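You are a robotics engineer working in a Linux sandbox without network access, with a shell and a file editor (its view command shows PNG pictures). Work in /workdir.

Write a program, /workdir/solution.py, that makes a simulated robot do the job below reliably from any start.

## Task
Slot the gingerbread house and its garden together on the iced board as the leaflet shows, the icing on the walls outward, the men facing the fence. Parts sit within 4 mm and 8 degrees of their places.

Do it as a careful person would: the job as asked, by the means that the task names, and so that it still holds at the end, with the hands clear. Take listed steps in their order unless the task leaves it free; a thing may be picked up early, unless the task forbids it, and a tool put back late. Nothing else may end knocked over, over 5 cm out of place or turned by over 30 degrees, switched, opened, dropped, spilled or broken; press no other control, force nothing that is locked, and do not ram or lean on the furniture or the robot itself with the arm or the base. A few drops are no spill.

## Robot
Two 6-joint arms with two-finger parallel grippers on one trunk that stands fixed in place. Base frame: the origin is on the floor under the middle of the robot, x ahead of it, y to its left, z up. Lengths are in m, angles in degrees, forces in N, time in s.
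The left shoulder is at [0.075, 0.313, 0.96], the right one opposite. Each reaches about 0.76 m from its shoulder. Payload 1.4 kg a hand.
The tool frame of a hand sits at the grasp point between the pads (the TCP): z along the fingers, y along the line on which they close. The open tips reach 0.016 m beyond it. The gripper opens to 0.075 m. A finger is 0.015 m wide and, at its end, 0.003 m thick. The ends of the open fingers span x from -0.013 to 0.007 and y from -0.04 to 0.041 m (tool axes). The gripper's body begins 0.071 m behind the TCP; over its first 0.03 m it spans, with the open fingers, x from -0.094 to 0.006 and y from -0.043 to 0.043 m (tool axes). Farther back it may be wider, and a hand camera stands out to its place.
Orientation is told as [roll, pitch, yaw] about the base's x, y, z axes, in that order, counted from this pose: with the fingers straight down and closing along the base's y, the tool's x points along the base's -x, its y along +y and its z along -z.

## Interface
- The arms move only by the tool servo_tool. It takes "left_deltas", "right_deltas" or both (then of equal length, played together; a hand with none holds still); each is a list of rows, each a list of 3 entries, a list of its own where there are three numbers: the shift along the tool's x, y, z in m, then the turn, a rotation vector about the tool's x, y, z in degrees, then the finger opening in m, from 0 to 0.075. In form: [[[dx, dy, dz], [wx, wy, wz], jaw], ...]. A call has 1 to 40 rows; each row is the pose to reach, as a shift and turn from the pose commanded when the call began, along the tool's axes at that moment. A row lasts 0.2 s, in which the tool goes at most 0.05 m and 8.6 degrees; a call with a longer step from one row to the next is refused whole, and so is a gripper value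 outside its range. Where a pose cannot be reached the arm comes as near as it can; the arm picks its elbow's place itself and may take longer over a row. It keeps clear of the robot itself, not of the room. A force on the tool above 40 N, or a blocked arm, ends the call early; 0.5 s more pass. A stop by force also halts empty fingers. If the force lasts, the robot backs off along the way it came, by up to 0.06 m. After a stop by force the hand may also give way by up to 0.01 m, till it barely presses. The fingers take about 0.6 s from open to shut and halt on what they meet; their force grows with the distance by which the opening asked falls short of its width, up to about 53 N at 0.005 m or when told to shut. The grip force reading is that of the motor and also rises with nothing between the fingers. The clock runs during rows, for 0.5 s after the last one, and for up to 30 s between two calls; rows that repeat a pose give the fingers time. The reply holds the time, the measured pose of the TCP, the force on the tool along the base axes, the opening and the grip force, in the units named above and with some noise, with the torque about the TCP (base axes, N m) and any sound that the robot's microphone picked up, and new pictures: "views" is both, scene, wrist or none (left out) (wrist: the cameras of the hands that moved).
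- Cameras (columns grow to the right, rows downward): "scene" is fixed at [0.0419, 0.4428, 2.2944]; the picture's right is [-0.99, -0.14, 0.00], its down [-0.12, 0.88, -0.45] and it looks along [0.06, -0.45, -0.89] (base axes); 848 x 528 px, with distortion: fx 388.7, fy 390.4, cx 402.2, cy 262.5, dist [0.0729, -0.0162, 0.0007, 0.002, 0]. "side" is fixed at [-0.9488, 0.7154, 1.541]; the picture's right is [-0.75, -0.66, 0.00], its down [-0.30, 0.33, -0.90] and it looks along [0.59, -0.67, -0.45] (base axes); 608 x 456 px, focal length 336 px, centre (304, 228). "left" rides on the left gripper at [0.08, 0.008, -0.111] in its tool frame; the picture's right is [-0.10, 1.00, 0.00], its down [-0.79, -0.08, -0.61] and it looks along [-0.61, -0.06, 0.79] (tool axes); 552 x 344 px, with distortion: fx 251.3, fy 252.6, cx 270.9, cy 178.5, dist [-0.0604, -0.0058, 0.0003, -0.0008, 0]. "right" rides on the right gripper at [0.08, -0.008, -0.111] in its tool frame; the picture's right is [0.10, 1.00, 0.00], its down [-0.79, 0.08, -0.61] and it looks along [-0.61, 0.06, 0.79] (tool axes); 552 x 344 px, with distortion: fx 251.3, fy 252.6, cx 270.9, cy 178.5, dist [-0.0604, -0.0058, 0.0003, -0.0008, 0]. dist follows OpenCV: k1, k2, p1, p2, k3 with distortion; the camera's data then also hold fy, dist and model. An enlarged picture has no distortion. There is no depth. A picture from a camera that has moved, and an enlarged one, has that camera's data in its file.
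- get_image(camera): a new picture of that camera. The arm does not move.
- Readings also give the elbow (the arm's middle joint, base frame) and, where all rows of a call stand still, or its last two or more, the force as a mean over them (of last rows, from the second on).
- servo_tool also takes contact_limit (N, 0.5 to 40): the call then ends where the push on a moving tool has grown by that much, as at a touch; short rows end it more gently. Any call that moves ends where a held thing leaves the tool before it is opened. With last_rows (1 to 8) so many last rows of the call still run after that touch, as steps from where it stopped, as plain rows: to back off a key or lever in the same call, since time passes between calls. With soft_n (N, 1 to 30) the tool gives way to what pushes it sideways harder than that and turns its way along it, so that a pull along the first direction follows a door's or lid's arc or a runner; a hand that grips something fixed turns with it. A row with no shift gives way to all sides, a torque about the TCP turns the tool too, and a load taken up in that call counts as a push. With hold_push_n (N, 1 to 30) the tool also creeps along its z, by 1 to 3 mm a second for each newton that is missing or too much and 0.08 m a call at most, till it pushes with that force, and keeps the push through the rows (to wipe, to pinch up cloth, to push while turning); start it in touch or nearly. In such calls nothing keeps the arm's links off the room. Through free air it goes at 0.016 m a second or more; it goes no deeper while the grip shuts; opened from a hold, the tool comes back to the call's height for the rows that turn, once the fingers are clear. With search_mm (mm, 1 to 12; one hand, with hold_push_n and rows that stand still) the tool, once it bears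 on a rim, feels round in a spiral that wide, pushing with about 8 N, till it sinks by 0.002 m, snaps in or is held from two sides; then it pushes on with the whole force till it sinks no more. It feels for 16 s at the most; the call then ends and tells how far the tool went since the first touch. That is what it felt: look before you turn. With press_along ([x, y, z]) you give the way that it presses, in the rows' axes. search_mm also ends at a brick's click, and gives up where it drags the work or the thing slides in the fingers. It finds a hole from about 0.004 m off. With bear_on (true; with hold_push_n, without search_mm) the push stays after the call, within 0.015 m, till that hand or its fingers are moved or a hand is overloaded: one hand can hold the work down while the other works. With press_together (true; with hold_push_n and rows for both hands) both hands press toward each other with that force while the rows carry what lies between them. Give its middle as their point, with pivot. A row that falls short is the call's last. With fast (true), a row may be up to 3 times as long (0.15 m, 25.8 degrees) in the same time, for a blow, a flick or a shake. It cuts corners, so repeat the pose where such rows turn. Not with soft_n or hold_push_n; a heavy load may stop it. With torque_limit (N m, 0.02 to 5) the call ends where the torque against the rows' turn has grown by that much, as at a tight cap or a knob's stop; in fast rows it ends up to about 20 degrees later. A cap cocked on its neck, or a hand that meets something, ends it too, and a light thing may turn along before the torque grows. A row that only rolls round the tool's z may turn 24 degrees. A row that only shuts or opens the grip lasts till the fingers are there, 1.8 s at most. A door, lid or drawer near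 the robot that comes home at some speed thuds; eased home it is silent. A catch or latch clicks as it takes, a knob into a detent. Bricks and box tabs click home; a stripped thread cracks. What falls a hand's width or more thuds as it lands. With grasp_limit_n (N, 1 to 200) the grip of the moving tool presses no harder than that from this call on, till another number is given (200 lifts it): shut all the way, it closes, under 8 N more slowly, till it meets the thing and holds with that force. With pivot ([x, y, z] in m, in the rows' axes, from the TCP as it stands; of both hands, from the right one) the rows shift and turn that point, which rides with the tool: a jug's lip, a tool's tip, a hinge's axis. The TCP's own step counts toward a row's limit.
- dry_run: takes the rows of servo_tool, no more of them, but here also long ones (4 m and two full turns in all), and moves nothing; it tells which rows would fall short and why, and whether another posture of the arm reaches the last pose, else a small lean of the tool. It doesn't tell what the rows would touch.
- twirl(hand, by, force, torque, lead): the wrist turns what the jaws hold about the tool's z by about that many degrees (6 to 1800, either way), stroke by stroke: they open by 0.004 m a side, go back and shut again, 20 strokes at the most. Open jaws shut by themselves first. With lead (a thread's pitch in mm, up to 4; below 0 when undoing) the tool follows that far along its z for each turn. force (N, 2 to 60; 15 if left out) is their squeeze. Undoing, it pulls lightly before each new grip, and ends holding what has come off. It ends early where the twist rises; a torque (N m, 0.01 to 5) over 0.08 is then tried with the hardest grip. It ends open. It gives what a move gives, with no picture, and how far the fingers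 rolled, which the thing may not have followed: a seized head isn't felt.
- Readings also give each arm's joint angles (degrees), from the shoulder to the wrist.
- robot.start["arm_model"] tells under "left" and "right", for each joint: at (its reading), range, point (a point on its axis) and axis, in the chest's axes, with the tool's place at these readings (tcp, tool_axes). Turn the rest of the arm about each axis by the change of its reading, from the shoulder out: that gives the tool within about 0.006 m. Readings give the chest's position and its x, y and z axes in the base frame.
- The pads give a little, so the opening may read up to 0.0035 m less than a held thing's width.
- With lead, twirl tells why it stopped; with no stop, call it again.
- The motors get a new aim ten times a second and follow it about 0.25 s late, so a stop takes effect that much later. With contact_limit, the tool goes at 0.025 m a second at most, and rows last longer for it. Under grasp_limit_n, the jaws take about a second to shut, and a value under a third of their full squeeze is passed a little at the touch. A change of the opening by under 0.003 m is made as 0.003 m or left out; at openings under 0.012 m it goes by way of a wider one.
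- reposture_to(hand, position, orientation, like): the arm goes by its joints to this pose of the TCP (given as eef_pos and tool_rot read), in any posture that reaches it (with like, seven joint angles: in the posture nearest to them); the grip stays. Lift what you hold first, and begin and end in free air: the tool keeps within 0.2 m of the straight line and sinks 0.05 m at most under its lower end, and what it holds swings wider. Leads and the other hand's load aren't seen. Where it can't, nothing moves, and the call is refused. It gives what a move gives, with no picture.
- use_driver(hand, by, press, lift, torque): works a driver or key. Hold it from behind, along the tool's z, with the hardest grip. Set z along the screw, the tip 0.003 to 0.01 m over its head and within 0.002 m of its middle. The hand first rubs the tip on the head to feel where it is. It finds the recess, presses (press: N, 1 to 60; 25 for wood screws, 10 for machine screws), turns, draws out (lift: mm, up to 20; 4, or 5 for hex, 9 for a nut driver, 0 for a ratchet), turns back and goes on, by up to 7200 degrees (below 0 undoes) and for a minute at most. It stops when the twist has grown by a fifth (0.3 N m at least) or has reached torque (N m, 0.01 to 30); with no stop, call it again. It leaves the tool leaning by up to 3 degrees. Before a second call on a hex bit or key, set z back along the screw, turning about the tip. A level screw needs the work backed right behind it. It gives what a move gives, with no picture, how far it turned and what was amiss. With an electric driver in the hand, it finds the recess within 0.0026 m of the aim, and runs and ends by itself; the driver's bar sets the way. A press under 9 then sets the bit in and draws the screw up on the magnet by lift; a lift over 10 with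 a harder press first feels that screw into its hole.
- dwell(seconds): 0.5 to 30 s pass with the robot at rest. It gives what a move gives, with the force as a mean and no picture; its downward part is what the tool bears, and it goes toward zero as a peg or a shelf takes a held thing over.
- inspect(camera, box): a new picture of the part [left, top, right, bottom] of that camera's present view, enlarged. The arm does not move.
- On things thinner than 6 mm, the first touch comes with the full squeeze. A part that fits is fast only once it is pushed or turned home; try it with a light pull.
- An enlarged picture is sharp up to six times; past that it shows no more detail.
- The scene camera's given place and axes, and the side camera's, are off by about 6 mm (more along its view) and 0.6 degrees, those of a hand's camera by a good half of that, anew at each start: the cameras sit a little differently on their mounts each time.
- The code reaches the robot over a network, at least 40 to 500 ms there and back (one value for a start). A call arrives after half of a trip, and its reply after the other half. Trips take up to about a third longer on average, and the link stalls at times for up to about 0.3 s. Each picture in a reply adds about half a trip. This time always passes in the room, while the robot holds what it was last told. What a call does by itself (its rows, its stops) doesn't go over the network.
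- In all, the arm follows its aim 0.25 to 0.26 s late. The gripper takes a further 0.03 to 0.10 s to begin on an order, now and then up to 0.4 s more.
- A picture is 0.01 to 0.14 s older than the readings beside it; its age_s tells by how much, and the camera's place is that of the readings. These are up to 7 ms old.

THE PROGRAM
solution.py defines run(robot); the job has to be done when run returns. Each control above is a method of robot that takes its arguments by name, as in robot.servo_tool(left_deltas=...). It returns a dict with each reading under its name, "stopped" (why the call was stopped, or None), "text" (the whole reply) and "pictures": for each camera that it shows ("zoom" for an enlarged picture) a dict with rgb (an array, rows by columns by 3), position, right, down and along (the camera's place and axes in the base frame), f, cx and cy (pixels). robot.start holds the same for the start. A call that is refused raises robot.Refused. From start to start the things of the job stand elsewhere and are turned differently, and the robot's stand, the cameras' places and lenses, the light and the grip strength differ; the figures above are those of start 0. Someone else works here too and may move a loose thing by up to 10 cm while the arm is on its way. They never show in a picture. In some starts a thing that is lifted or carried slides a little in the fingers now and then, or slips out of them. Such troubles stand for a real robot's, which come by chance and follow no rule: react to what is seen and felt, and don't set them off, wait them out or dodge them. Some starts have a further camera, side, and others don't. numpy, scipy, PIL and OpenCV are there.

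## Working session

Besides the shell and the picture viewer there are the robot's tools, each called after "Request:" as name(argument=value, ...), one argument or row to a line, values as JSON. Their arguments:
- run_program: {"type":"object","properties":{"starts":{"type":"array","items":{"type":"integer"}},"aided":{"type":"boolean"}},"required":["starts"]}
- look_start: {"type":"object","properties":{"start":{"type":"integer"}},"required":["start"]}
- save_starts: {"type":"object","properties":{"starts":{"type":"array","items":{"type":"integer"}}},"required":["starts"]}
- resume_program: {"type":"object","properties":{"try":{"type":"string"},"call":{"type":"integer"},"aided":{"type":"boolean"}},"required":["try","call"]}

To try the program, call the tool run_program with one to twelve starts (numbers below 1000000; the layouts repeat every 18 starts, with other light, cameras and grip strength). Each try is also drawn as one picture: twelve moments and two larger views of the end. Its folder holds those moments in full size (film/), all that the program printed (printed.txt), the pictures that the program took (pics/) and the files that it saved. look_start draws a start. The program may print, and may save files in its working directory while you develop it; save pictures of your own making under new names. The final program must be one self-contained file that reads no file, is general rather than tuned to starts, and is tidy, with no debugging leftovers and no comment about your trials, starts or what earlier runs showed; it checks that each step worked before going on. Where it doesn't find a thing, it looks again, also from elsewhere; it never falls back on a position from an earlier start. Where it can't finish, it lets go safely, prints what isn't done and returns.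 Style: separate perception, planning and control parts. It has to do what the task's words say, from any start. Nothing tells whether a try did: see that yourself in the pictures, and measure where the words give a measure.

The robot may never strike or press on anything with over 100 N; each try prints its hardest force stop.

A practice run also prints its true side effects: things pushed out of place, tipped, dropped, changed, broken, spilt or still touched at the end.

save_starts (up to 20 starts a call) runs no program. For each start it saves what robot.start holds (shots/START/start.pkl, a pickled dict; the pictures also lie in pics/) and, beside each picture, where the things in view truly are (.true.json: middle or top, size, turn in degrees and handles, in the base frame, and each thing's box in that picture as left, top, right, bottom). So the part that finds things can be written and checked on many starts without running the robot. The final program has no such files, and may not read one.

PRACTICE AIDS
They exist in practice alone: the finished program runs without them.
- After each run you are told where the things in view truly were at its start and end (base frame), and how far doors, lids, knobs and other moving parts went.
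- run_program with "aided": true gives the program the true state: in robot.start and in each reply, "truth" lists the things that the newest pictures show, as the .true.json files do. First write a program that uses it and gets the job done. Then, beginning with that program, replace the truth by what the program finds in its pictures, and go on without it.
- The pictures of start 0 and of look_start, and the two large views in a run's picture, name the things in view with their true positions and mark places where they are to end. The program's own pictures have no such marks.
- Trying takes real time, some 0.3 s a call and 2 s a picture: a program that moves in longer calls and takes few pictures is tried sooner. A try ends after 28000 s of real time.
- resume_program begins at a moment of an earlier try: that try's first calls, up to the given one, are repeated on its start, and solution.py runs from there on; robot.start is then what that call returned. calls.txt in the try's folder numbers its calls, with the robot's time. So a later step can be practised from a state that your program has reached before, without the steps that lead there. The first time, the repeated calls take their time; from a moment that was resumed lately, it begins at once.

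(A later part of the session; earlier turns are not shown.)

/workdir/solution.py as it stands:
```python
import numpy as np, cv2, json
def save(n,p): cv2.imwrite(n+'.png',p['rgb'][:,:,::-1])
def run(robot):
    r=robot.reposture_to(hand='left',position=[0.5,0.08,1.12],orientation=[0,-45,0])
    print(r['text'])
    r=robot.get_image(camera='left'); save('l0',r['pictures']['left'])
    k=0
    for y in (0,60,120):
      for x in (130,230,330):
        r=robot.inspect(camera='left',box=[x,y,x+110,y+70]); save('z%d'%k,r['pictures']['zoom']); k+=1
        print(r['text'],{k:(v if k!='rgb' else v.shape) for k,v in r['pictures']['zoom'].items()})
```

View /workdir/v/leaf.png

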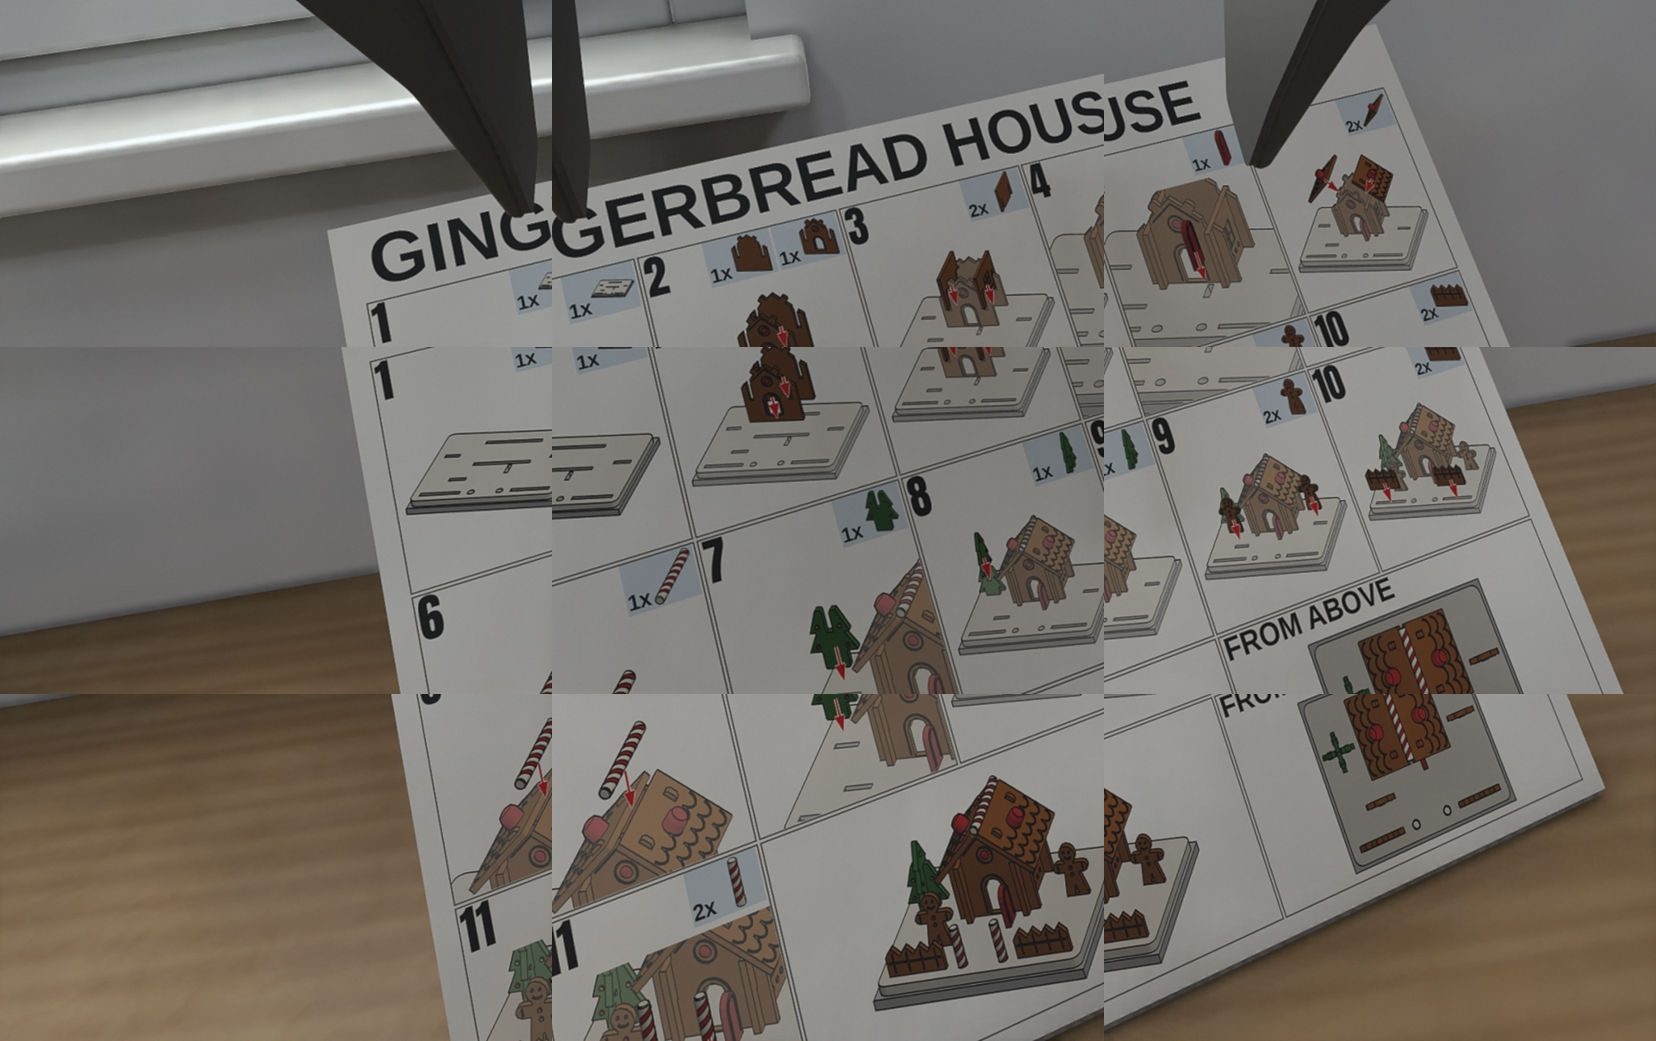

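```bash
cd /workdir
cat > explib.py <<'E'
import numpy as np, cv2, json, pickle
from scipy.spatial.transform import Rotation as Rot
R0=np.diag([-1.,1,-1])
def rot_of(rpy): return Rot.from_euler('xyz',rpy,degrees=True).as_matrix()@R0
def rpy_of(R): return Rot.from_matrix(R@R0.T).as_euler('xyz',degrees=True)
def save(n,p):
    cv2.imwrite(n+'.png',p['rgb'][:,:,::-1])
    json.dump({k:(v.tolist() if hasattr(v,'tolist') else v) for k,v in p.items() if k!='rgb'},open(n+'.json','w'))
def camlook(hand,cam,target,yaw):
    "tool pose whose camera sits at cam and has target on its axis (roughly)"
    d=np.array(target,float)-np.array(cam,float); 
    pitch=37.6-np.degrees(np.arctan2(np.hypot(d[0],d[1]),-d[2]))
    if yaw is None: yaw=np.degrees(np.arctan2(d[1],d[0]))
    R=rot_of([0,pitch,yaw]); s=1 if hand=='left' else -1
    return (np.array(cam)-R@np.array([0.08,0.008*s,-0.111])).tolist(),[0,float(pitch),float(yaw)]
def zoom_at(robot,hand,pic,P,w,name):
    q=np.array([pic['right'],pic['down'],pic['along']])@(np.array(P)-pic['position'])
    u=pic['cx']+pic['f']*q[0]/q[2]; v=pic['cy']+pic['f']*q[1]/q[2]
    H,W=pic['rgb'].shape[:2]; h=w*H/W
    u=np.clip(u,w/2,W-w/2); v=np.clip(v,h/2,H-h/2)
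    r=robot.inspect(camera=hand,box=[int(u-w/2),int(v-h/2),int(u+w/2),int(v+h/2)]); save(name,r['pictures']['zoom']); return r
E
cat explib.py > solution.py; cat >> solution.py <<'E'
def run(robot):
    r=robot.reposture_to(hand='left',position=[0.60,0.08,1.04],orientation=[0,-45,0])
    r=robot.get_image(camera='left'); save('l0',r['pictures']['left'])
    k=0
    for y in (0,55,110):
      for x in (100,190,280,370):
        r=robot.inspect(camera='left',box=[x,y,x+92,y+58]); save('z%d'%k,r['pictures']['zoom']); k+=1
    # board from above
    r=robot.reposture_to(hand='left',position=[0.42,0.05,1.0],orientation=[0,0,0])
    for j,(p,o) in enumerate([([0.46,0.04,0.93],[0,15,0]),([0.40,0.05,0.87],[0,0,-30])]):
        r=robot.reposture_to(hand='left',position=p,orientation=o)
        r=robot.dwell(seconds=0.5)
        r=robot.get_image(camera='left'); save('b%d'%j,r['pictures']['left'])
        r=robot.inspect(camera='left',box=[130,0,420,180]); save('bz%d'%j,r['pictures']['zoom'])
    r=robot.reposture_to(hand='left',position=[0.42,0.05,0.86],orientation=[0,0,0])
    def show(tag,r): print(tag,r['time_s'],r['left_eef_pos'],r['left_tool_rot'],r['left_ft_force'],r['left_joint angles'],r['stopped'])
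    show('rep',r)
    show('dw',robot.dwell(seconds=1))
    show('dw',robot.dwell(seconds=2))
    for ax in range(3):
        for st in [0.002]*5+[-0.002]*8+[0.002]*3:
            d=[0,0,0]; d[ax]=st
            show('ax%d %.3f'%(ax,st),robot.servo_tool(left_deltas=[[d,[0,0,0],0.075]]*2,views='none'))
    for ax in range(3):
        for st in [1]*5+[-1]*8+[1]*3:
            d=[0,0,0]; d[ax]=st
            show('rot%d %.3f'%(ax,st),robot.servo_tool(left_deltas=[[[0,0,0],d,0.075]]*2,views='none'))
    r=robot.servo_tool(left_deltas=[[[0,0,0],d,0.075]]*2,views='none'); print(r['text']); print(r.keys())
    print(robot.dry_run(left_deltas=[[[0,0,0],[0,0,170],0.075],[[-0.5,0,0],[0,0,0],0.075]]))
E
```

```text
(no output)
```

Request:
run_program(
  starts=[0],
)

```text
start 0: the program crashed; ended at 7 s after 15 calls; force stops 0; side effects: none; picture: runs/005_start0/film.png
truly, at the start (base frame, m): iced cake board middle [0.447, 0.038, 0.752], turned -87.0 degrees; door gable middle [0.564, 0.375, 0.807], turned -90.0 degrees; window gable middle [0.561, -0.329, 0.807], turned -94.0 degrees; gingerbread wall middle [0.504, 0.375, 0.781], turned -90.0 degrees; gingerbread wall middle [0.501, -0.325, 0.781], turned -94.0 degrees; gingerbread door middle [0.449, 0.305, 0.774], turned -90.0 degrees; short tree biscuit middle [0.564, 0.26, 0.779], turned -90.0 degrees; tall tree biscuit middle [0.569, -0.214, 0.788], turned -94.0 degrees; gingerbread man middle [0.504, 0.26, 0.784], turned -90.0 degrees; gingerbread man middle [0.509, -0.21, 0.784], turned -94.0 degrees; gingerbread fence middle [0.449, 0.39, 0.768], turned -90.0 degrees; gingerbread fence middle [0.445, -0.336, 0.768], turned -94.0 degrees; short peppermint stick middle [0.449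, 0.24, 0.775], turned -90.0 degrees; short peppermint stick middle [0.455, -0.186, 0.775], turned -94.0 degrees; gingerbread roof middle [0.374, 0.375, 0.769], turned -90.0 degrees; gingerbread roof middle [0.322, -0.351, 0.769], turned 27.0 degrees
truly, at the end (base frame, m): iced cake board middle [0.447, 0.038, 0.752], turned -87.0 degrees; door gable middle [0.564, 0.375, 0.807], turned -90.0 degrees; window gable middle [0.561, -0.329, 0.807], turned -94.0 degrees; gingerbread wall middle [0.504, 0.375, 0.781], turned -90.0 degrees; gingerbread wall middle [0.501, -0.325, 0.781], turned -94.0 degrees; gingerbread door middle [0.449, 0.305, 0.774], turned -90.0 degrees; short tree biscuit middle [0.564, 0.26, 0.779], turned -90.0 degrees; tall tree biscuit middle [0.569, -0.214, 0.788], turned -94.0 degrees; gingerbread man middle [0.504, 0.26, 0.784], turned -90.0 degrees; gingerbread man middle [0.509, -0.21, 0.784], turned -94.0 degrees; gingerbread fence middle [0.449, 0.39, 0.768], turned -90.0 degrees; gingerbread fence middle [0.445, -0.336, 0.768], turned -94.0 degrees; short peppermint stick middle [0.449, 0.24, 0.775], turned -90.0 degrees; short peppermint stick middle [0.455, -0.186, 0.775], turned -94.0 degrees; gingerbread roof middle [0.374, 0.375, 0.769], turned -90.0 degrees; gingerbread roof middle [0.322, -0.351, 0.769], turned 27.0 degrees
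Traceback (most recent call last):
  File "solution.py", line 30, in run
    r=robot.reposture_to(hand='left',position=[0.42,0.05,1.0],orientation=[0,0,0])
Refused: it found no way there; nothing moved
```

```bash
cd /workdir; python3 -c "
import cv2,numpy as np
d='runs/005_start0/'
z=[cv2.resize(cv2.imread(d+'z%d.png'%k),(480,300),interpolation=cv2.INTER_AREA) for k in range(12)]
m=np.vstack([np.hstack(z[r*4:r*4+4]) for r in range(3)])
m=np.clip(m*1.6,0,255).astype('uint8')
cv2.imwrite('v/leaf.png',m[::-1,::-1])
"
```

```text
(no output)
```

View /workdir/v/leaf.png

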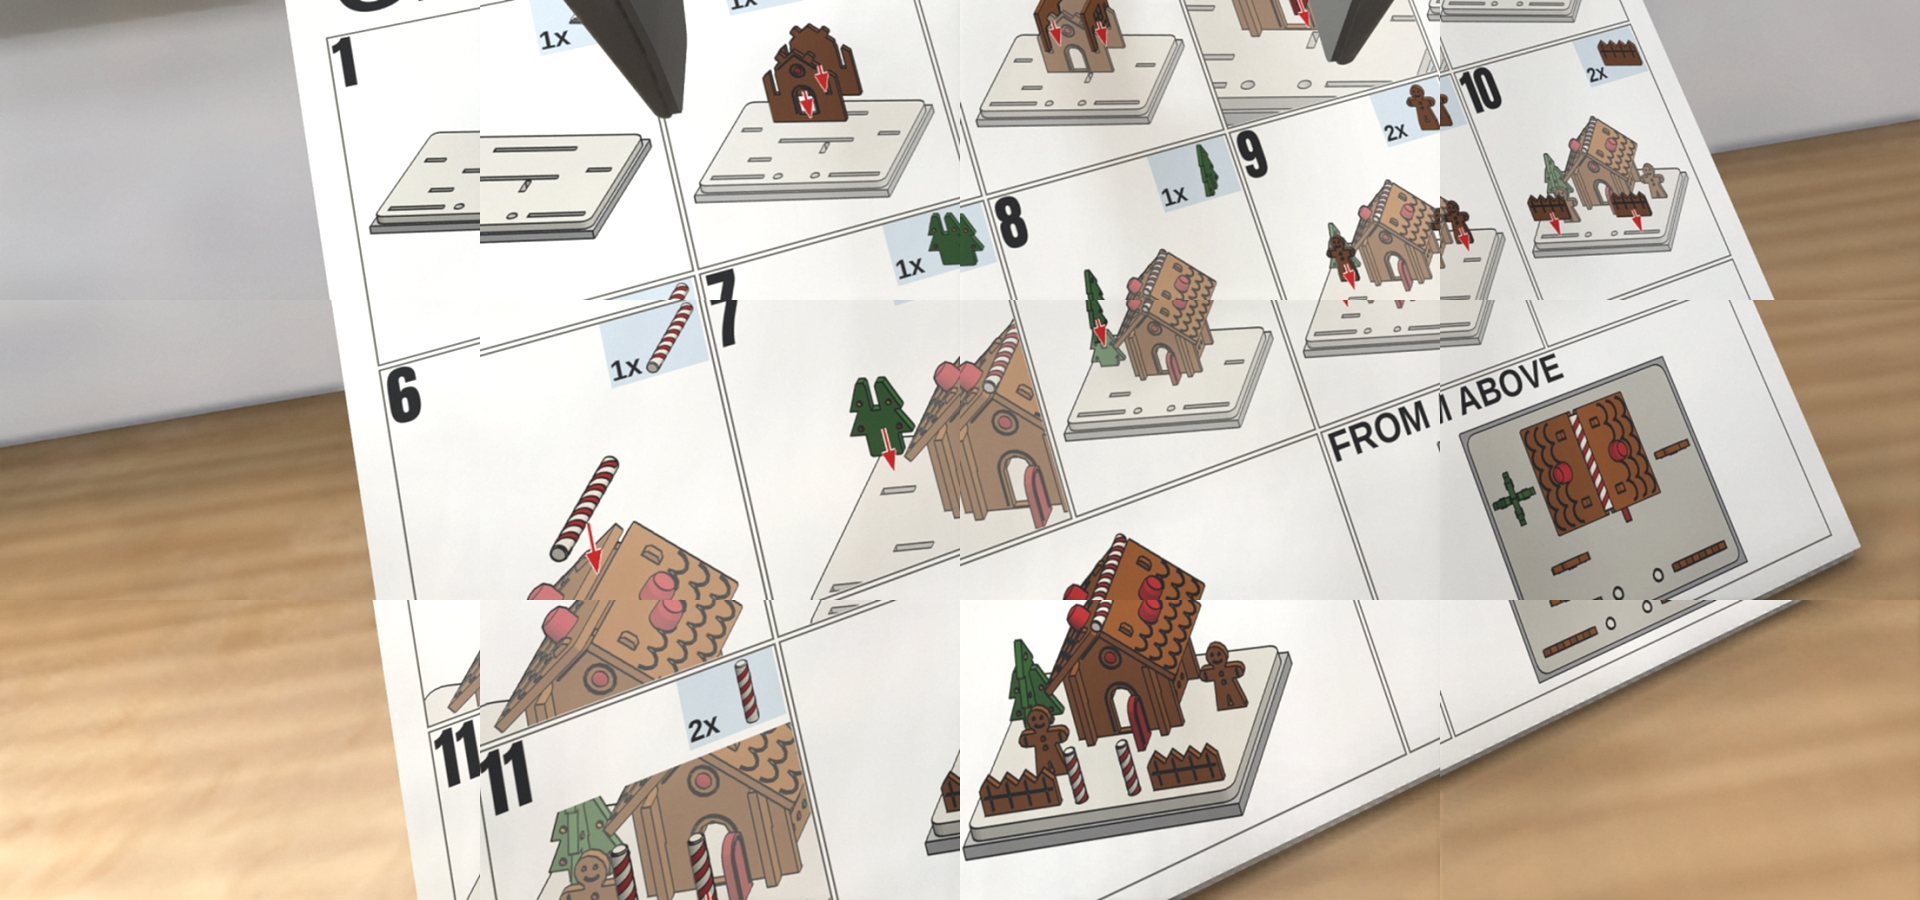

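```bash
cd /workdir; cat >> explib.py <<'E'
class Arm:
    def __init__(s,robot,hand):
        s.robot=robot; s.hand=hand; s.r=robot.start; s.p=np.array(s.r[hand+'_eef_pos']); s.R=rot_of(s.r[hand+'_tool_rot']); s.jaw=0.075
    def go(s,p,o,jaw=None,step=0.03,hold=1,views='none',**kw):
        R=rot_of(o) if np.ndim(o)==1 else o
        if jaw is not None: s.jaw=jaw
        d=s.R.T@(np.array(p)-s.p); w=Rot.from_matrix(s.R.T@R).as_rotvec(degrees=True)
        n=int(max(1,np.ceil(max(np.linalg.norm(d)/step,np.linalg.norm(w)/7))))
        rows=[[(d*min(1,(i+1)/n)).tolist(),(w*min(1,(i+1)/n)).tolist(),s.jaw] for i in range(n+hold)]
        s.r=s.robot.servo_tool(**{s.hand+'_deltas':rows},views=views,**kw)
        s.p=np.array(p,float); s.R=R
        return s.r
    def show(s,tag):
        r=s.r;h=s.hand
        e=(np.array(r[h+'_eef_pos'])-s.p)*1000; w=Rot.from_matrix(rot_of(r[h+'_tool_rot'])@s.R.T).as_rotvec(degrees=True)
        print(tag,r['time_s'],r[h+'_eef_pos'],r[h+'_tool_rot'],'err',np.round(e,1),np.round(w,1),r[h+'_ft_force'],r[h+'_joint angles'],r[h+'_grip_width'],r['stopped'])
E
cat explib.py > solution.py; cat >> solution.py <<'E'
def run(robot):
    L=Arm(robot,'left')
    L.go([0.42,0.05,1.0],[0,0,0]); L.show('a')
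    for j,(p,o) in enumerate([([0.50,0.04,0.95],[0,20,0]),([0.44,0.05,0.87],[0,0,-30]),([0.44,0.03,0.87],[0,0,40])]):
        r=L.go(p,o,views='wrist'); L.show('b'); save('b%d'%j,r['pictures']['left'])
        r=robot.inspect(camera='left',box=[130,0,420,180]); save('bz%d'%j,r['pictures']['zoom'])
    L.go([0.42,0.05,0.86],[0,0,0]); L.show('c')
    L.r=robot.dwell(seconds=1); L.show('dw')
    L.r=robot.dwell(seconds=2); L.show('dw')
    for ax in range(3):
        for st in [0.002]*5+[-0.002]*8+[0.002]*3:
            d=np.zeros(3); d[ax]=st
            L.go(L.p+d,L.R); L.show('ax%d %.3f'%(ax,st))
    for ax in range(3):
        for st in [1]*5+[-1]*8+[1]*3:
            d=np.zeros(3); d[ax]=st
            L.go(L.p,Rot.from_rotvec(d,degrees=True).as_matrix()@L.R); L.show('rot%d %.0f'%(ax,st))
    print(L.r['text']); print(L.r.keys())
    print(robot.dry_run(left_deltas=[[[0,0,0],[0,0,170],0.075],[[-0.5,0,0],[0,0,0],0.075]]))
E
```

```text
(no output)
```

Request:
run_program(
  starts=[0],
)

```text
start 0: the program ran to its end; ended at 127 s after 107 calls; force stops 0; side effects: none; picture: runs/006_start0/film.png
truly, at the start (base frame, m): iced cake board middle [0.447, 0.038, 0.752], turned -87.0 degrees; door gable middle [0.564, 0.375, 0.807], turned -90.0 degrees; window gable middle [0.561, -0.329, 0.807], turned -94.0 degrees; gingerbread wall middle [0.504, 0.375, 0.781], turned -90.0 degrees; gingerbread wall middle [0.501, -0.325, 0.781], turned -94.0 degrees; gingerbread door middle [0.449, 0.305, 0.774], turned -90.0 degrees; short tree biscuit middle [0.564, 0.26, 0.779], turned -90.0 degrees; tall tree biscuit middle [0.569, -0.214, 0.788], turned -94.0 degrees; gingerbread man middle [0.504, 0.26, 0.784], turned -90.0 degrees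; gingerbread man middle [0.509, -0.21, 0.784], turned -94.0 degrees; gingerbread fence middle [0.449, 0.39, 0.768], turned -90.0 degrees; gingerbread fence middle [0.445, -0.336, 0.768], turned -94.0 degrees; short peppermint stick middle [0.449, 0.24, 0.775], turned -90.0 degrees; short peppermint stick middle [0.455, -0.186, 0.775], turned -94.0 degrees; gingerbread roof middle [0.374, 0.375, 0.769], turned -90.0 degrees; gingerbread roof middle [0.322, -0.351, 0.769], turned 27.0 degrees
truly, at the end (base frame, m): iced cake board middle [0.447, 0.038, 0.752], turned -87.0 degrees; door gable middle [0.564, 0.375, 0.807], turned -90.0 degrees; window gable middle [0.561, -0.329, 0.807], turned -94.0 degrees; gingerbread wall middle [0.504, 0.375, 0.781], turned -90.0 degrees; gingerbread wall middle [0.501, -0.325, 0.781], turned -94.0 degrees; gingerbread door middle [0.449, 0.305, 0.774], turned -90.0 degrees; short tree biscuit middle [0.564, 0.26, 0.779], turned -90.0 degrees; tall tree biscuit middle [0.569, -0.214, 0.788], turned -94.0 degrees; gingerbread man middle [0.504, 0.26, 0.784], turned -90.0 degrees; gingerbread man middle [0.509, -0.21, 0.784], turned -94.0 degrees; gingerbread fence middle [0.449, 0.39, 0.768], turned -90.0 degrees; gingerbread fence middle [0.445, -0.336, 0.768], turned -94.0 degrees; short peppermint stick middle [0.449, 0.24, 0.775], turned -90.0 degrees; short peppermint stick middle [0.455, -0.186, 0.775], turned -94.0 degrees; gingerbread roof middle [0.374, 0.375, 0.769], turned -90.0 degrees; gingerbread roof middle [0.322, -0.351, 0.769], turned 27.0 degrees
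-0.1] [31.4, 9.4, 0.0, 118.3, 35.0, 100.0, 29.7] 0.0751 None
rot2 -1 122.4 [0.3448, 0.135, 0.8764] [0.1, -19.9, -1.0] err [-75.2  85.   16.4] [ -0.4 -19.9   1. ] [-0.1, 1.5, 0.0] [31.5, 9.4, 0.0, 118.3, 35.0, 100.0, 29.0] 0.0751 None
rot2 -1 123.5 [0.3446, 0.1356, 0.8765] [0.4, -20.0, -2.0] err [-75.4  85.6  16.5] [ -0.5 -20.    1.1] [-0.6, 1.8, -1.1] [31.5, 9.4, 0.0, 118.2, 35.0, 100.0, 28.0] 0.0751 None
rot2 1 124.7 [0.3447, 0.1357, 0.8766] [0.4, -20.0, -2.0] err [-75.3  85.7  16.6] [ -0.3 -20.    0.1] [-1.5, 1.5, -0.5] [31.5, 9.4, 0.0, 118.2, 35.0, 100.0, 28.0] 0.0751 None
rot2 1 125.8 [0.3449, 0.1355, 0.8765] [0.2, -20.0, -1.4] err [-75.1  85.5  16.5] [ -0.2 -20.   -0.4] [-1.7, 0.9, -0.3] [31.4, 9.4, 0.0, 118.2, 35.0, 100.0, 28.5] 0.0751 None
rot2 1 127.0 [0.3455, 0.1354, 0.8765] [-0.2, -20.0, -0.3] err [-74.5  85.4  16.5] [ -0.3 -20.   -0.3] [-1.9, 0.8, -0.5] [31.2, 9.4, 0.0, 118.2, 35.0, 100.0, 29.4] 0.0751 None
time_s: 127.0
left_eef_pos: [0.3455, 0.1354, 0.8765]
left_tool_rot: [-0.2, -20.0, -0.3]
left_ft_force: [-1.9, 0.8, -0.5]
left_torque: [0.03, 0.01, -0.02]
left_grip_width: 0.0751
left_grasp_force: 0.1
left_joint angles: [31.2, 9.4, 0.0, 118.2, 35.0, 100.0, 29.4]
left_elbow: [0.1141, 0.2671, 1.2201]
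right_eef_pos: [0.2817, -0.4395, 0.9592]
right_tool_rot: [-0.3, 0.6, -0.6]
right_ft_force: [0.7, 0.6, 0.1]
right_torque: [-0.01, -0.02, -0.01]
right_grip_width: 0.0751
right_grasp_force: 0.1
right_joint angles: [-27.5, 6.7, 0.0, 102.3, 71.4, 90.5, -26.9]
right_elbow: [0.1051, -0.323, 1.222]
left joints allow a turn about the tool's z of: [160.0, -90.0]
chest position: [0.0, 0.0, 0.96]
chest axes: [[1.0, 0.0, 0.0], [0.0, 1.0, 0.0], [0.0, 0.0, 1.0]]
dict_keys(['stopped', 'text', 'time_s', 'left_eef_pos', 'left_tool_rot', 'left_ft_force', 'left_torque', 'left_grip_width', 'left_grasp_force', 'left_joint angles', 'left_elbow', 'right_eef_pos', 'right_tool_rot', 'right_ft_force', 'right_torque', 'right_grip_width', 'right_grasp_force', 'right_joint angles', 'right_elbow', "left joints allow a turn about the tool's z of", 'chest position', 'chest axes', 'pictures'])
{'stopped': None, 'text': 'left hand would fall short: row 1, 2 (row 1: joint 6 at its end (1 is at the shoulder); short by 0.002 m and 10.0 degrees; no clear posture reaches the last pose from here)', 'left hand would fall short': 'row 1, 2 (row 1: joint 6 at its end (1 is at the shoulder); short by 0.002 m and 10.0 degrees; no clear posture reaches the last pose from here)', 'pictures': {}}
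```

```bash
cd /workdir; head -56 runs/006_start0/printed.txt | cut -c1-175
```

```text
a 3.5 [0.4088, 0.1133, 0.9903] [-3.0, -5.4, -0.6] err [-11.2  63.3  -9.7] [-3.  -5.4 -0.7] [-3.8, 2.3, -2.4] [25.3, 32.5, 0.0, 59.6, 81.7, 89.5, 24.6] 0.0751 None
b 4.5 [0.4093, 0.1133, 0.989] [-3.0, -5.2, -0.2] err [-90.7  73.3  39. ] [ -3.  -25.2   0.2] [-4.5, 2.7, -3.0] [25.2, 32.8, 0.0, 59.6, 81.6, 89.5, 24.9] 0.0751 None
b 7.0 [0.3592, 0.1332, 0.8885] [8.8, -15.4, -30.0] err [-80.8  83.2  18.5] [ -0.1 -17.7   1.2] [3.1, -1.3, 0.2] [33.4, 14.4, 0.0, 109.2, 41.5, 99.7, 3.3] 0.0751 None
b 10.6 [0.3613, 0.1143, 0.8892] [-11.6, -15.0, 40.1] err [-78.7  84.3  19.2] [  0.8 -18.9  -1.4] [2.5, -1.9, 0.3] [29.8, 10.2, 0.0, 114.7, 38.9, 99.8, 67.0] 0.0751 None
c 13.2 [0.3482, 0.133, 0.8782] [-0.6, -19.4, 1.8] err [-71.8  83.   18.2] [ -0.3 -19.4   1.7] [0.9, -1.0, 1.2] [31.1, 10.3, 0.0, 116.7, 36.2, 99.9, 31.4] 0.0751 None
dw 15.0 [0.3484, 0.1332, 0.8781] [-0.5, -19.5, 1.3] err [-71.6  83.2  18.1] [ -0.3 -19.5   1.2] [1.9, -0.9, 0.4] [31.2, 10.3, 0.0, 116.7, 36.1, 99.9, 30.9] 0.0751 None
dw 17.7 [0.3482, 0.1332, 0.878] [-0.4, -19.5, 1.2] err [-71.8  83.2  18. ] [ -0.2 -19.5   1.1] [2.0, -0.8, 0.1] [31.2, 10.3, 0.0, 116.8, 36.1, 99.9, 30.9] 0.0751 None
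ax0 0.002 18.8 [0.3481, 0.1339, 0.8776] [-0.4, -19.5, 1.1] err [-73.9  83.9  17.6] [ -0.2 -19.5   1. ] [-0.3, -0.4, 0.0] [31.1, 10.3, 0.0, 116.8, 36.1, 99.9, 30.6] 0.0751 None
ax0 0.002 20.0 [0.3483, 0.1344, 0.8775] [-0.3, -19.5, 1.0] err [-75.7  84.4  17.5] [ -0.1 -19.5   0.9] [-0.8, 0.9, -0.4] [31.0, 10.3, 0.0, 116.8, 36.1, 99.9, 30.5] 0.0751 None
ax0 0.002 21.1 [0.3489, 0.1351, 0.8775] [-0.3, -19.5, 0.9] err [-77.1  85.1  17.5] [ -0.1 -19.5   0.8] [-1.6, 1.6, -0.2] [30.9, 10.3, 0.0, 116.8, 36.0, 99.9, 30.3] 0.0751 None
ax0 0.002 22.3 [0.3497, 0.1348, 0.8781] [-0.3, -19.6, 0.9] err [-78.3  84.8  18.1] [ -0.1 -19.6   0.8] [-2.4, 1.3, -0.6] [30.8, 10.3, 0.0, 116.7, 36.0, 99.9, 30.2] 0.0751 None
ax0 0.002 23.4 [0.3523, 0.1342, 0.8796] [-0.5, -19.9, 0.8] err [-77.7  84.2  19.6] [ -0.4 -19.9   0.7] [-1.9, 1.6, -0.2] [30.7, 10.3, 0.0, 116.3, 36.0, 99.9, 30.0] 0.0751 None
ax0 -0.002 24.6 [0.3523, 0.1339, 0.8798] [-0.5, -19.9, 0.8] err [-75.7  83.9  19.8] [ -0.4 -19.9   0.7] [-1.4, 2.0, -0.8] [30.8, 10.3, 0.0, 116.3, 36.0, 99.9, 30.0] 0.0751 Non
ax0 -0.002 25.7 [0.3517, 0.1331, 0.8801] [-0.5, -19.9, 0.7] err [-74.3  83.1  20.1] [ -0.4 -19.9   0.6] [-0.5, -0.5, 0.3] [30.9, 10.3, 0.0, 116.2, 36.0, 99.9, 30.0] 0.0751 Non
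ax0 -0.002 26.8 [0.3515, 0.1327, 0.8801] [-0.5, -19.9, 0.7] err [-72.5  82.7  20.1] [ -0.4 -19.9   0.6] [0.2, 0.9, 1.1] [31.0, 10.3, 0.0, 116.2, 36.0, 99.9, 30.1] 0.0751 None
ax0 -0.002 27.9 [0.3511, 0.1329, 0.8802] [-0.5, -19.9, 0.6] err [-70.9  82.9  20.2] [ -0.4 -19.9   0.5] [1.6, -1.7, 0.2] [31.1, 10.3, 0.0, 116.2, 36.1, 99.9, 30.1] 0.0751 None
ax0 -0.002 29.1 [0.3489, 0.1331, 0.8785] [-0.3, -19.6, 0.5] err [-71.1  83.1  18.5] [ -0.2 -19.6   0.4] [2.3, -0.7, 0.7] [31.2, 10.3, 0.0, 116.6, 36.1, 99.9, 30.1] 0.0751 None
ax0 -0.002 30.2 [0.3464, 0.1336, 0.8761] [-0.1, -19.3, 0.4] err [-71.6  83.6  16.1] [ -0.  -19.3   0.4] [2.3, -1.1, 1.2] [31.3, 10.3, 0.0, 117.2, 35.9, 99.9, 30.2] 0.0751 None
ax0 -0.002 31.3 [0.3437, 0.1344, 0.8741] [0.1, -19.0, 0.2] err [-72.3  84.4  14.1] [  0.1 -19.    0.2] [2.4, -0.3, 0.3] [31.5, 10.3, 0.0, 117.6, 35.8, 99.9, 30.2] 0.0751 None
ax0 -0.002 32.5 [0.3422, 0.135, 0.872] [0.2, -18.8, 0.1] err [-71.8  85.   12. ] [  0.2 -18.8   0.1] [2.9, -0.7, 0.8] [31.5, 10.2, 0.0, 118.1, 35.5, 99.9, 30.3] 0.0751 None
ax0 0.002 33.6 [0.3422, 0.135, 0.8719] [0.2, -18.9, 0.1] err [-73.8  85.   11.9] [  0.2 -18.9   0.1] [1.9, -0.1, -0.6] [31.5, 10.2, 0.0, 118.1, 35.5, 99.9, 30.3] 0.0751 None
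ax0 0.002 34.7 [0.3424, 0.1353, 0.8718] [0.2, -18.9, 0.1] err [-75.6  85.3  11.8] [  0.2 -18.9   0.1] [1.4, -0.5, -0.9] [31.5, 10.2, 0.0, 118.2, 35.5, 99.9, 30.2] 0.0751 None
ax0 0.002 35.8 [0.3424, 0.1355, 0.8721] [0.2, -18.9, 0.1] err [-77.6  85.5  12.1] [  0.2 -18.9   0.1] [-0.6, -0.7, -0.7] [31.4, 10.3, 0.0, 118.2, 35.4, 99.9, 30.2] 0.0751 None
ax1 0.002 37.0 [0.3431, 0.1364, 0.8719] [0.2, -18.9, 0.3] err [-76.9  84.4  11.9] [  0.2 -18.9   0.3] [0.5, 0.5, -0.2] [31.2, 10.2, 0.0, 118.2, 35.4, 99.9, 30.1] 0.0751 None
ax1 0.002 38.1 [0.3433, 0.1367, 0.8722] [0.2, -18.9, 0.3] err [-76.7  82.7  12.2] [  0.2 -18.9   0.3] [0.3, -0.5, -0.7] [31.2, 10.2, 0.0, 118.2, 35.4, 99.9, 30.1] 0.0751 None
ax1 0.002 39.3 [0.3437, 0.1376, 0.8724] [0.2, -18.9, 0.5] err [-76.3  81.6  12.4] [  0.3 -18.9   0.5] [0.7, -1.4, 0.1] [31.0, 10.2, 0.0, 118.2, 35.4, 99.9, 30.1] 0.0751 None
ax1 0.002 40.4 [0.3444, 0.1392, 0.8723] [0.2, -18.9, 0.6] err [-75.6  81.2  12.3] [  0.3 -18.9   0.6] [0.6, -0.5, -0.4] [30.7, 10.1, 0.0, 118.2, 35.5, 99.9, 29.9] 0.0751 None
ax1 0.002 41.6 [0.3459, 0.1414, 0.8737] [0.2, -19.1, 0.6] err [-74.1  81.4  13.7] [  0.3 -19.1   0.6] [2.9, -1.7, -0.4] [30.3, 9.9, 0.0, 118.2, 35.5, 99.9, 29.5] 0.0751 None
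ax1 -0.002 42.7 [0.3457, 0.1412, 0.8734] [0.3, -19.1, 0.4] err [-74.3  83.2  13.4] [  0.4 -19.1   0.4] [1.1, -1.6, 0.4] [30.3, 9.9, 0.0, 118.2, 35.4, 99.9, 29.4] 0.0751 None
ax1 -0.002 43.8 [0.3451, 0.1402, 0.8734] [0.3, -19.1, 0.3] err [-74.9  84.2  13.4] [  0.3 -19.1   0.3] [-0.9, -0.6, -0.9] [30.5, 9.9, 0.0, 118.2, 35.4, 99.9, 29.4] 0.0751 None
ax1 -0.002 44.9 [0.3448, 0.1398, 0.8733] [0.3, -19.1, 0.2] err [-75.2  85.8  13.3] [  0.3 -19.1   0.2] [0.0, 0.1, -0.7] [30.6, 10.0, 0.0, 118.2, 35.4, 99.9, 29.5] 0.0751 None
ax1 -0.002 46.1 [0.3448, 0.1394, 0.8731] [0.3, -19.1, 0.2] err [-75.2  87.4  13.1] [  0.3 -19.1   0.2] [0.0, 1.8, -0.3] [30.7, 10.0, 0.0, 118.2, 35.4, 99.9, 29.5] 0.0751 None
ax1 -0.002 47.2 [0.3443, 0.1372, 0.8734] [0.2, -19.2, -0.1] err [-75.7  87.2  13.4] [  0.2 -19.2  -0.1] [-0.8, 0.6, -0.5] [31.1, 10.0, 0.0, 118.1, 35.4, 99.9, 29.6] 0.0751 Non
ax1 -0.002 48.3 [0.3439, 0.1356, 0.8736] [0.1, -19.2, -0.1] err [-76.1  87.6  13.6] [  0.1 -19.2  -0.1] [-1.5, 2.1, -1.9] [31.3, 10.1, 0.0, 118.1, 35.4, 99.9, 29.8] 0.0751 Non
ax1 -0.002 49.5 [0.3444, 0.133, 0.8746] [-0.1, -19.4, 0.0] err [-75.6  87.   14.6] [ -0.1 -19.4  -0. ] [-1.5, 1.9, -1.7] [31.6, 10.1, 0.0, 117.8, 35.4, 99.9, 30.1] 0.0751 None
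ax1 -0.002 50.6 [0.344, 0.1301, 0.8754] [-0.3, -19.5, 0.0] err [-76.   86.1  15.4] [ -0.3 -19.5  -0.1] [-1.7, 1.2, 0.1] [32.0, 10.1, 0.0, 117.6, 35.4, 99.9, 30.5] 0.0751 None
ax1 0.002 51.8 [0.3443, 0.1305, 0.8755] [-0.3, -19.6, 0.0] err [-75.7  84.5  15.5] [ -0.3 -19.6  -0.1] [-1.1, 1.3, 0.9] [32.0, 10.1, 0.0, 117.6, 35.4, 99.9, 30.5] 0.0751 None
ax1 0.002 52.9 [0.3448, 0.1315, 0.8756] [-0.4, -19.6, 0.2] err [-75.2  83.5  15.6] [ -0.4 -19.6   0.1] [-1.6, -0.2, 0.0] [31.8, 10.1, 0.0, 117.6, 35.4, 99.9, 30.4] 0.0751 None
ax1 0.002 54.1 [0.3451, 0.132, 0.8757] [-0.4, -19.6, 0.2] err [-74.9  82.   15.7] [ -0.4 -19.6   0.1] [-0.8, 0.4, -0.2] [31.7, 10.0, 0.0, 117.5, 35.4, 99.9, 30.4] 0.0751 None
ax2 0.002 55.2 [0.3451, 0.1319, 0.876] [-0.4, -19.6, 0.3] err [-74.9  81.9  14. ] [ -0.3 -19.6   0.2] [-0.6, 0.6, 0.1] [31.7, 10.0, 0.0, 117.5, 35.5, 99.9, 30.4] 0.0751 None
ax2 0.002 56.3 [0.3446, 0.132, 0.8761] [-0.3, -19.5, 0.2] err [-75.4  82.   12.1] [ -0.3 -19.5   0.1] [0.7, 0.3, -1.3] [31.7, 10.0, 0.0, 117.5, 35.6, 99.9, 30.4] 0.0751 None
ax2 0.002 57.4 [0.3431, 0.1325, 0.8761] [0.0, -19.1, 0.1] err [-76.9  82.5  10.1] [  0.  -19.1   0.1] [-0.4, 0.4, -1.0] [31.8, 10.0, 0.0, 117.4, 36.1, 99.9, 30.4] 0.0751 None
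ax2 0.002 58.6 [0.3418, 0.1338, 0.8762] [0.2, -18.8, 0.1] err [-78.2  83.8   8.2] [  0.2 -18.8   0.1] [-0.6, 0.8, -1.5] [31.7, 10.0, 0.0, 117.4, 36.6, 99.9, 30.4] 0.0751 None
ax2 0.002 59.7 [0.3404, 0.1345, 0.8765] [0.4, -18.5, 0.0] err [-79.6  84.5   6.5] [  0.4 -18.5   0.1] [0.5, 0.1, -1.9] [31.7, 9.9, 0.0, 117.3, 37.0, 99.9, 30.4] 0.0751 None
ax2 -0.002 60.9 [0.3403, 0.1343, 0.8766] [0.4, -18.5, 0.0] err [-79.7  84.3   8.6] [  0.4 -18.5   0.1] [0.9, -0.7, -1.4] [31.8, 9.9, 0.0, 117.3, 37.0, 99.9, 30.4] 0.0751 None
ax2 -0.002 62.0 [0.3405, 0.1345, 0.8764] [0.4, -18.5, 0.0] err [-79.5  84.5  10.4] [  0.4 -18.5   0.1] [0.6, 0.5, -0.9] [31.7, 10.0, 0.0, 117.4, 37.0, 99.9, 30.4] 0.0751 None
ax2 -0.002 63.1 [0.3406, 0.1346, 0.8764] [0.4, -18.5, 0.0] err [-79.4  84.6  12.4] [  0.4 -18.5   0.1] [0.8, 0.0, -0.7] [31.7, 9.9, 0.0, 117.4, 37.0, 99.9, 30.4] 0.0751 None
ax2 -0.002 64.3 [0.3409, 0.1348, 0.8762] [0.3, -18.5, 0.0] err [-79.1  84.8  14.2] [  0.3 -18.5   0. ] [-0.4, -0.3, 0.4] [31.7, 10.0, 0.0, 117.4, 36.9, 99.9, 30.4] 0.0751 None
ax2 -0.002 65.4 [0.3425, 0.1341, 0.8762] [0.1, -18.9, 0.1] err [-77.5  84.1  16.2] [  0.1 -18.9   0.1] [0.4, 0.2, 0.0] [31.6, 10.0, 0.0, 117.4, 36.4, 99.9, 30.4] 0.0751 None
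ax2 -0.002 66.5 [0.3438, 0.1331, 0.8763] [-0.1, -19.2, 0.2] err [-76.2  83.1  18.3] [ -0.1 -19.2   0.2] [0.0, -0.6, -0.1] [31.6, 10.0, 0.0, 117.5, 36.0, 99.9, 30.4] 0.0751 Non
ax2 -0.002 67.7 [0.3455, 0.1323, 0.8764] [-0.4, -19.6, 0.3] err [-74.5  82.3  20.4] [ -0.3 -19.6   0.2] [-0.6, 0.4, 0.6] [31.6, 10.0, 0.0, 117.5, 35.5, 99.9, 30.4] 0.0751 None
ax2 -0.002 68.8 [0.3468, 0.1314, 0.8763] [-0.5, -19.9, 0.4] err [-73.2  81.4  22.3] [ -0.4 -19.9   0.3] [0.1, -0.6, 1.6] [31.6, 10.0, 0.0, 117.5, 35.1, 99.9, 30.3] 0.0751 None
ax2 0.002 69.9 [0.3467, 0.1314, 0.8764] [-0.5, -19.9, 0.4] err [-73.3  81.4  20.4] [ -0.4 -19.9   0.3] [-0.9, -1.3, 0.7] [31.6, 10.0, 0.0, 117.5, 35.1, 99.9, 30.4] 0.0751 None
ax2 0.002 71.0 [0.3467, 0.1314, 0.8765] [-0.5, -19.9, 0.4] err [-73.3  81.4  18.5] [ -0.4 -19.9   0.3] [1.0, -0.5, -0.2] [31.6, 10.0, 0.0, 117.5, 35.2, 99.9, 30.4] 0.0751 None
ax2 0.002 72.3 [0.3468, 0.1315, 0.8766] [-0.5, -19.9, 0.4] err [-73.2  81.5  16.6] [ -0.4 -19.9   0.3] [-0.9, -0.4, 0.1] [31.6, 10.0, 0.0, 117.5, 35.2, 99.9, 30.4] 0.0751 None
rot0 1 73.4 [0.3461, 0.131, 0.8764] [-0.4, -19.8, 0.2] err [-73.9  81.   16.4] [ -1.4 -19.8  -0. ] [-1.1, 1.1, -0.6] [31.7, 10.0, 0.0, 117.5, 35.3, 100.0, 30.4] 0.0751 None
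```

```bash
cd /workdir
cat > kin.py <<'E'
import numpy as np
from scipy.spatial.transform import Rotation as Rot
J=[0,1,3,4,5,6]
def rodr(a,t):
    K=np.array([[0,-a[2],a[1]],[a[2],0,-a[0]],[-a[1],a[0],0]])
    return np.eye(3)+np.sin(t)*K+(1-np.cos(t))*K@K
class Kin:
    def __init__(s,start,hand):
        m=start['arm_model'][hand]
        s.at=np.radians(np.array(m['at'])[J]); s.lim=np.radians(np.array(m['range'])[J])
        s.pt=np.array(m['point'])[J]+start['chest position']; s.ax=np.array(m['axis'])[J]; s.ax/=np.linalg.norm(s.ax,axis=1)[:,None]
        s.tcp=np.array(m['tcp'])+start['chest position']; s.R=Rot.from_matrix(np.array(m['tool_axes']).T).as_matrix()
    def fk(s,q,jac=False):
        R=np.eye(3);t=np.zeros(3);P=[];A=[]
        for j in range(6):
            P.append(R@s.pt[j]+t);A.append(R@s.ax[j])
            r=rodr(s.ax[j],q[j]-s.at[j]); t=t+R@(s.pt[j]-r@s.pt[j]); R=R@r
        p=R@s.tcp+t; Rt=R@s.R
        if jac:
            A=np.array(A);P=np.array(P)
            return p,Rt,np.vstack([np.cross(A,p-P).T,A.T]),P,A
        return p,Rt
E
cat > /tmp/c.py <<'E'
import pickle,re,sys; sys.path.insert(0,'/workdir')
from kin import *; from explib import *
np.set_printoptions(precision=4,suppress=True,linewidth=150)
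s=pickle.load(open('shots/0/start.pkl','rb'))
k=Kin(s,'left')
for l in open('runs/006_start0/printed.txt').read().split('\n')[:5]+['x [0.4097, 0.052, 1.0008] [0.6, -28.4, -3.7] [] [] [] [38.6, 21.2, 0.0, 75.8, 59.4, 106.3, 31.6]']:
    g=re.findall(r'\[[^\]]*\]',l); p=eval(g[0]);o=eval(g[1]);q=np.radians(np.array(eval(g[5]))[J])
    pp,R=k.fk(q); print((pp-p)*1000,Rot.from_matrix(R@rot_of(o).T).as_rotvec(degrees=True))
for i in (0,1,7):
  s=pickle.load(open(f'shots/{i}/start.pkl','rb'))
  for h in ('left','right'):
    k=Kin(s,h); p,R,Jm,P,A=k.fk(np.radians([0,0,90,90,90,0]),True); print(h,p,R.round(3).tolist()); 
    if i==0: print(np.hstack([P,A]))
E
python3 /tmp/c.py
```

```text
[-0.1079  0.0155  0.1931] [-0.0406 -0.025   0.015 ]
[ 0.2388  0.1479 -0.4852] [ 0.0159 -0.0282  0.0133]
[ 0.1875 -0.026  -0.0724] [-0.0009 -0.0339 -0.0191]
[ 0.0011 -0.174  -0.2096] [0.0818 0.0211 0.0461]
[ 0.0017  0.1925 -0.3118] [-0.0113 -0.0162  0.068 ]
[-0.0876  0.3407 -0.0215] [ 0.0037 -0.0064 -0.0214]
left [0.281  0.3    1.0436] [[-1.0, -0.0, -0.0], [-0.0, 1.0, 0.0], [0.0, 0.0, -1.0]]
[[ 0.06    0.3     0.9191  0.      0.     -1.    ]
 [ 0.08    0.3     0.96    0.0001  1.      0.    ]
 [ 0.08    0.2999  1.224   0.0001  1.     -0.    ]
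 [ 0.325   0.3     1.284   0.0001  1.     -0.    ]
 [ 0.3645  0.2999  1.21    1.     -0.     -0.    ]
 [ 0.325   0.3     1.1747  0.0001  0.      1.    ]]
right [ 0.281  -0.3     1.0437] [[-1.0, -0.0, -0.0], [-0.0, 1.0, 0.0], [0.0, 0.0, -1.0]]
[[ 0.06   -0.3     0.9191  0.      0.      1.    ]
 [ 0.08   -0.3     0.96   -0.      1.      0.    ]
 [ 0.0801 -0.3     1.224  -0.      1.      0.    ]
 [ 0.325  -0.3     1.2839 -0.      1.      0.    ]
 [ 0.3645 -0.3     1.2099 -1.     -0.      0.    ]
 [ 0.3251 -0.3     1.1746  0.      0.     -1.    ]]
left [0.281  0.3001 1.0438] [[-1.0, 0.0, -0.0], [0.0, 1.0, 0.0], [0.0, 0.0, -1.0]]
right [ 0.2811 -0.2999  1.0438] [[-1.0, -0.0, 0.0], [-0.0, 1.0, -0.0], [-0.0, -0.0, -1.0]]
left [0.281  0.3001 1.0438] [[-1.0, 0.0, -0.0], [0.0, 1.0, 0.0], [0.0, 0.0, -1.0]]
right [ 0.2812 -0.2999  1.0438] [[-1.0, -0.0, 0.0], [-0.0, 1.0, 0.0], [-0.0, 0.0, -1.0]]
```

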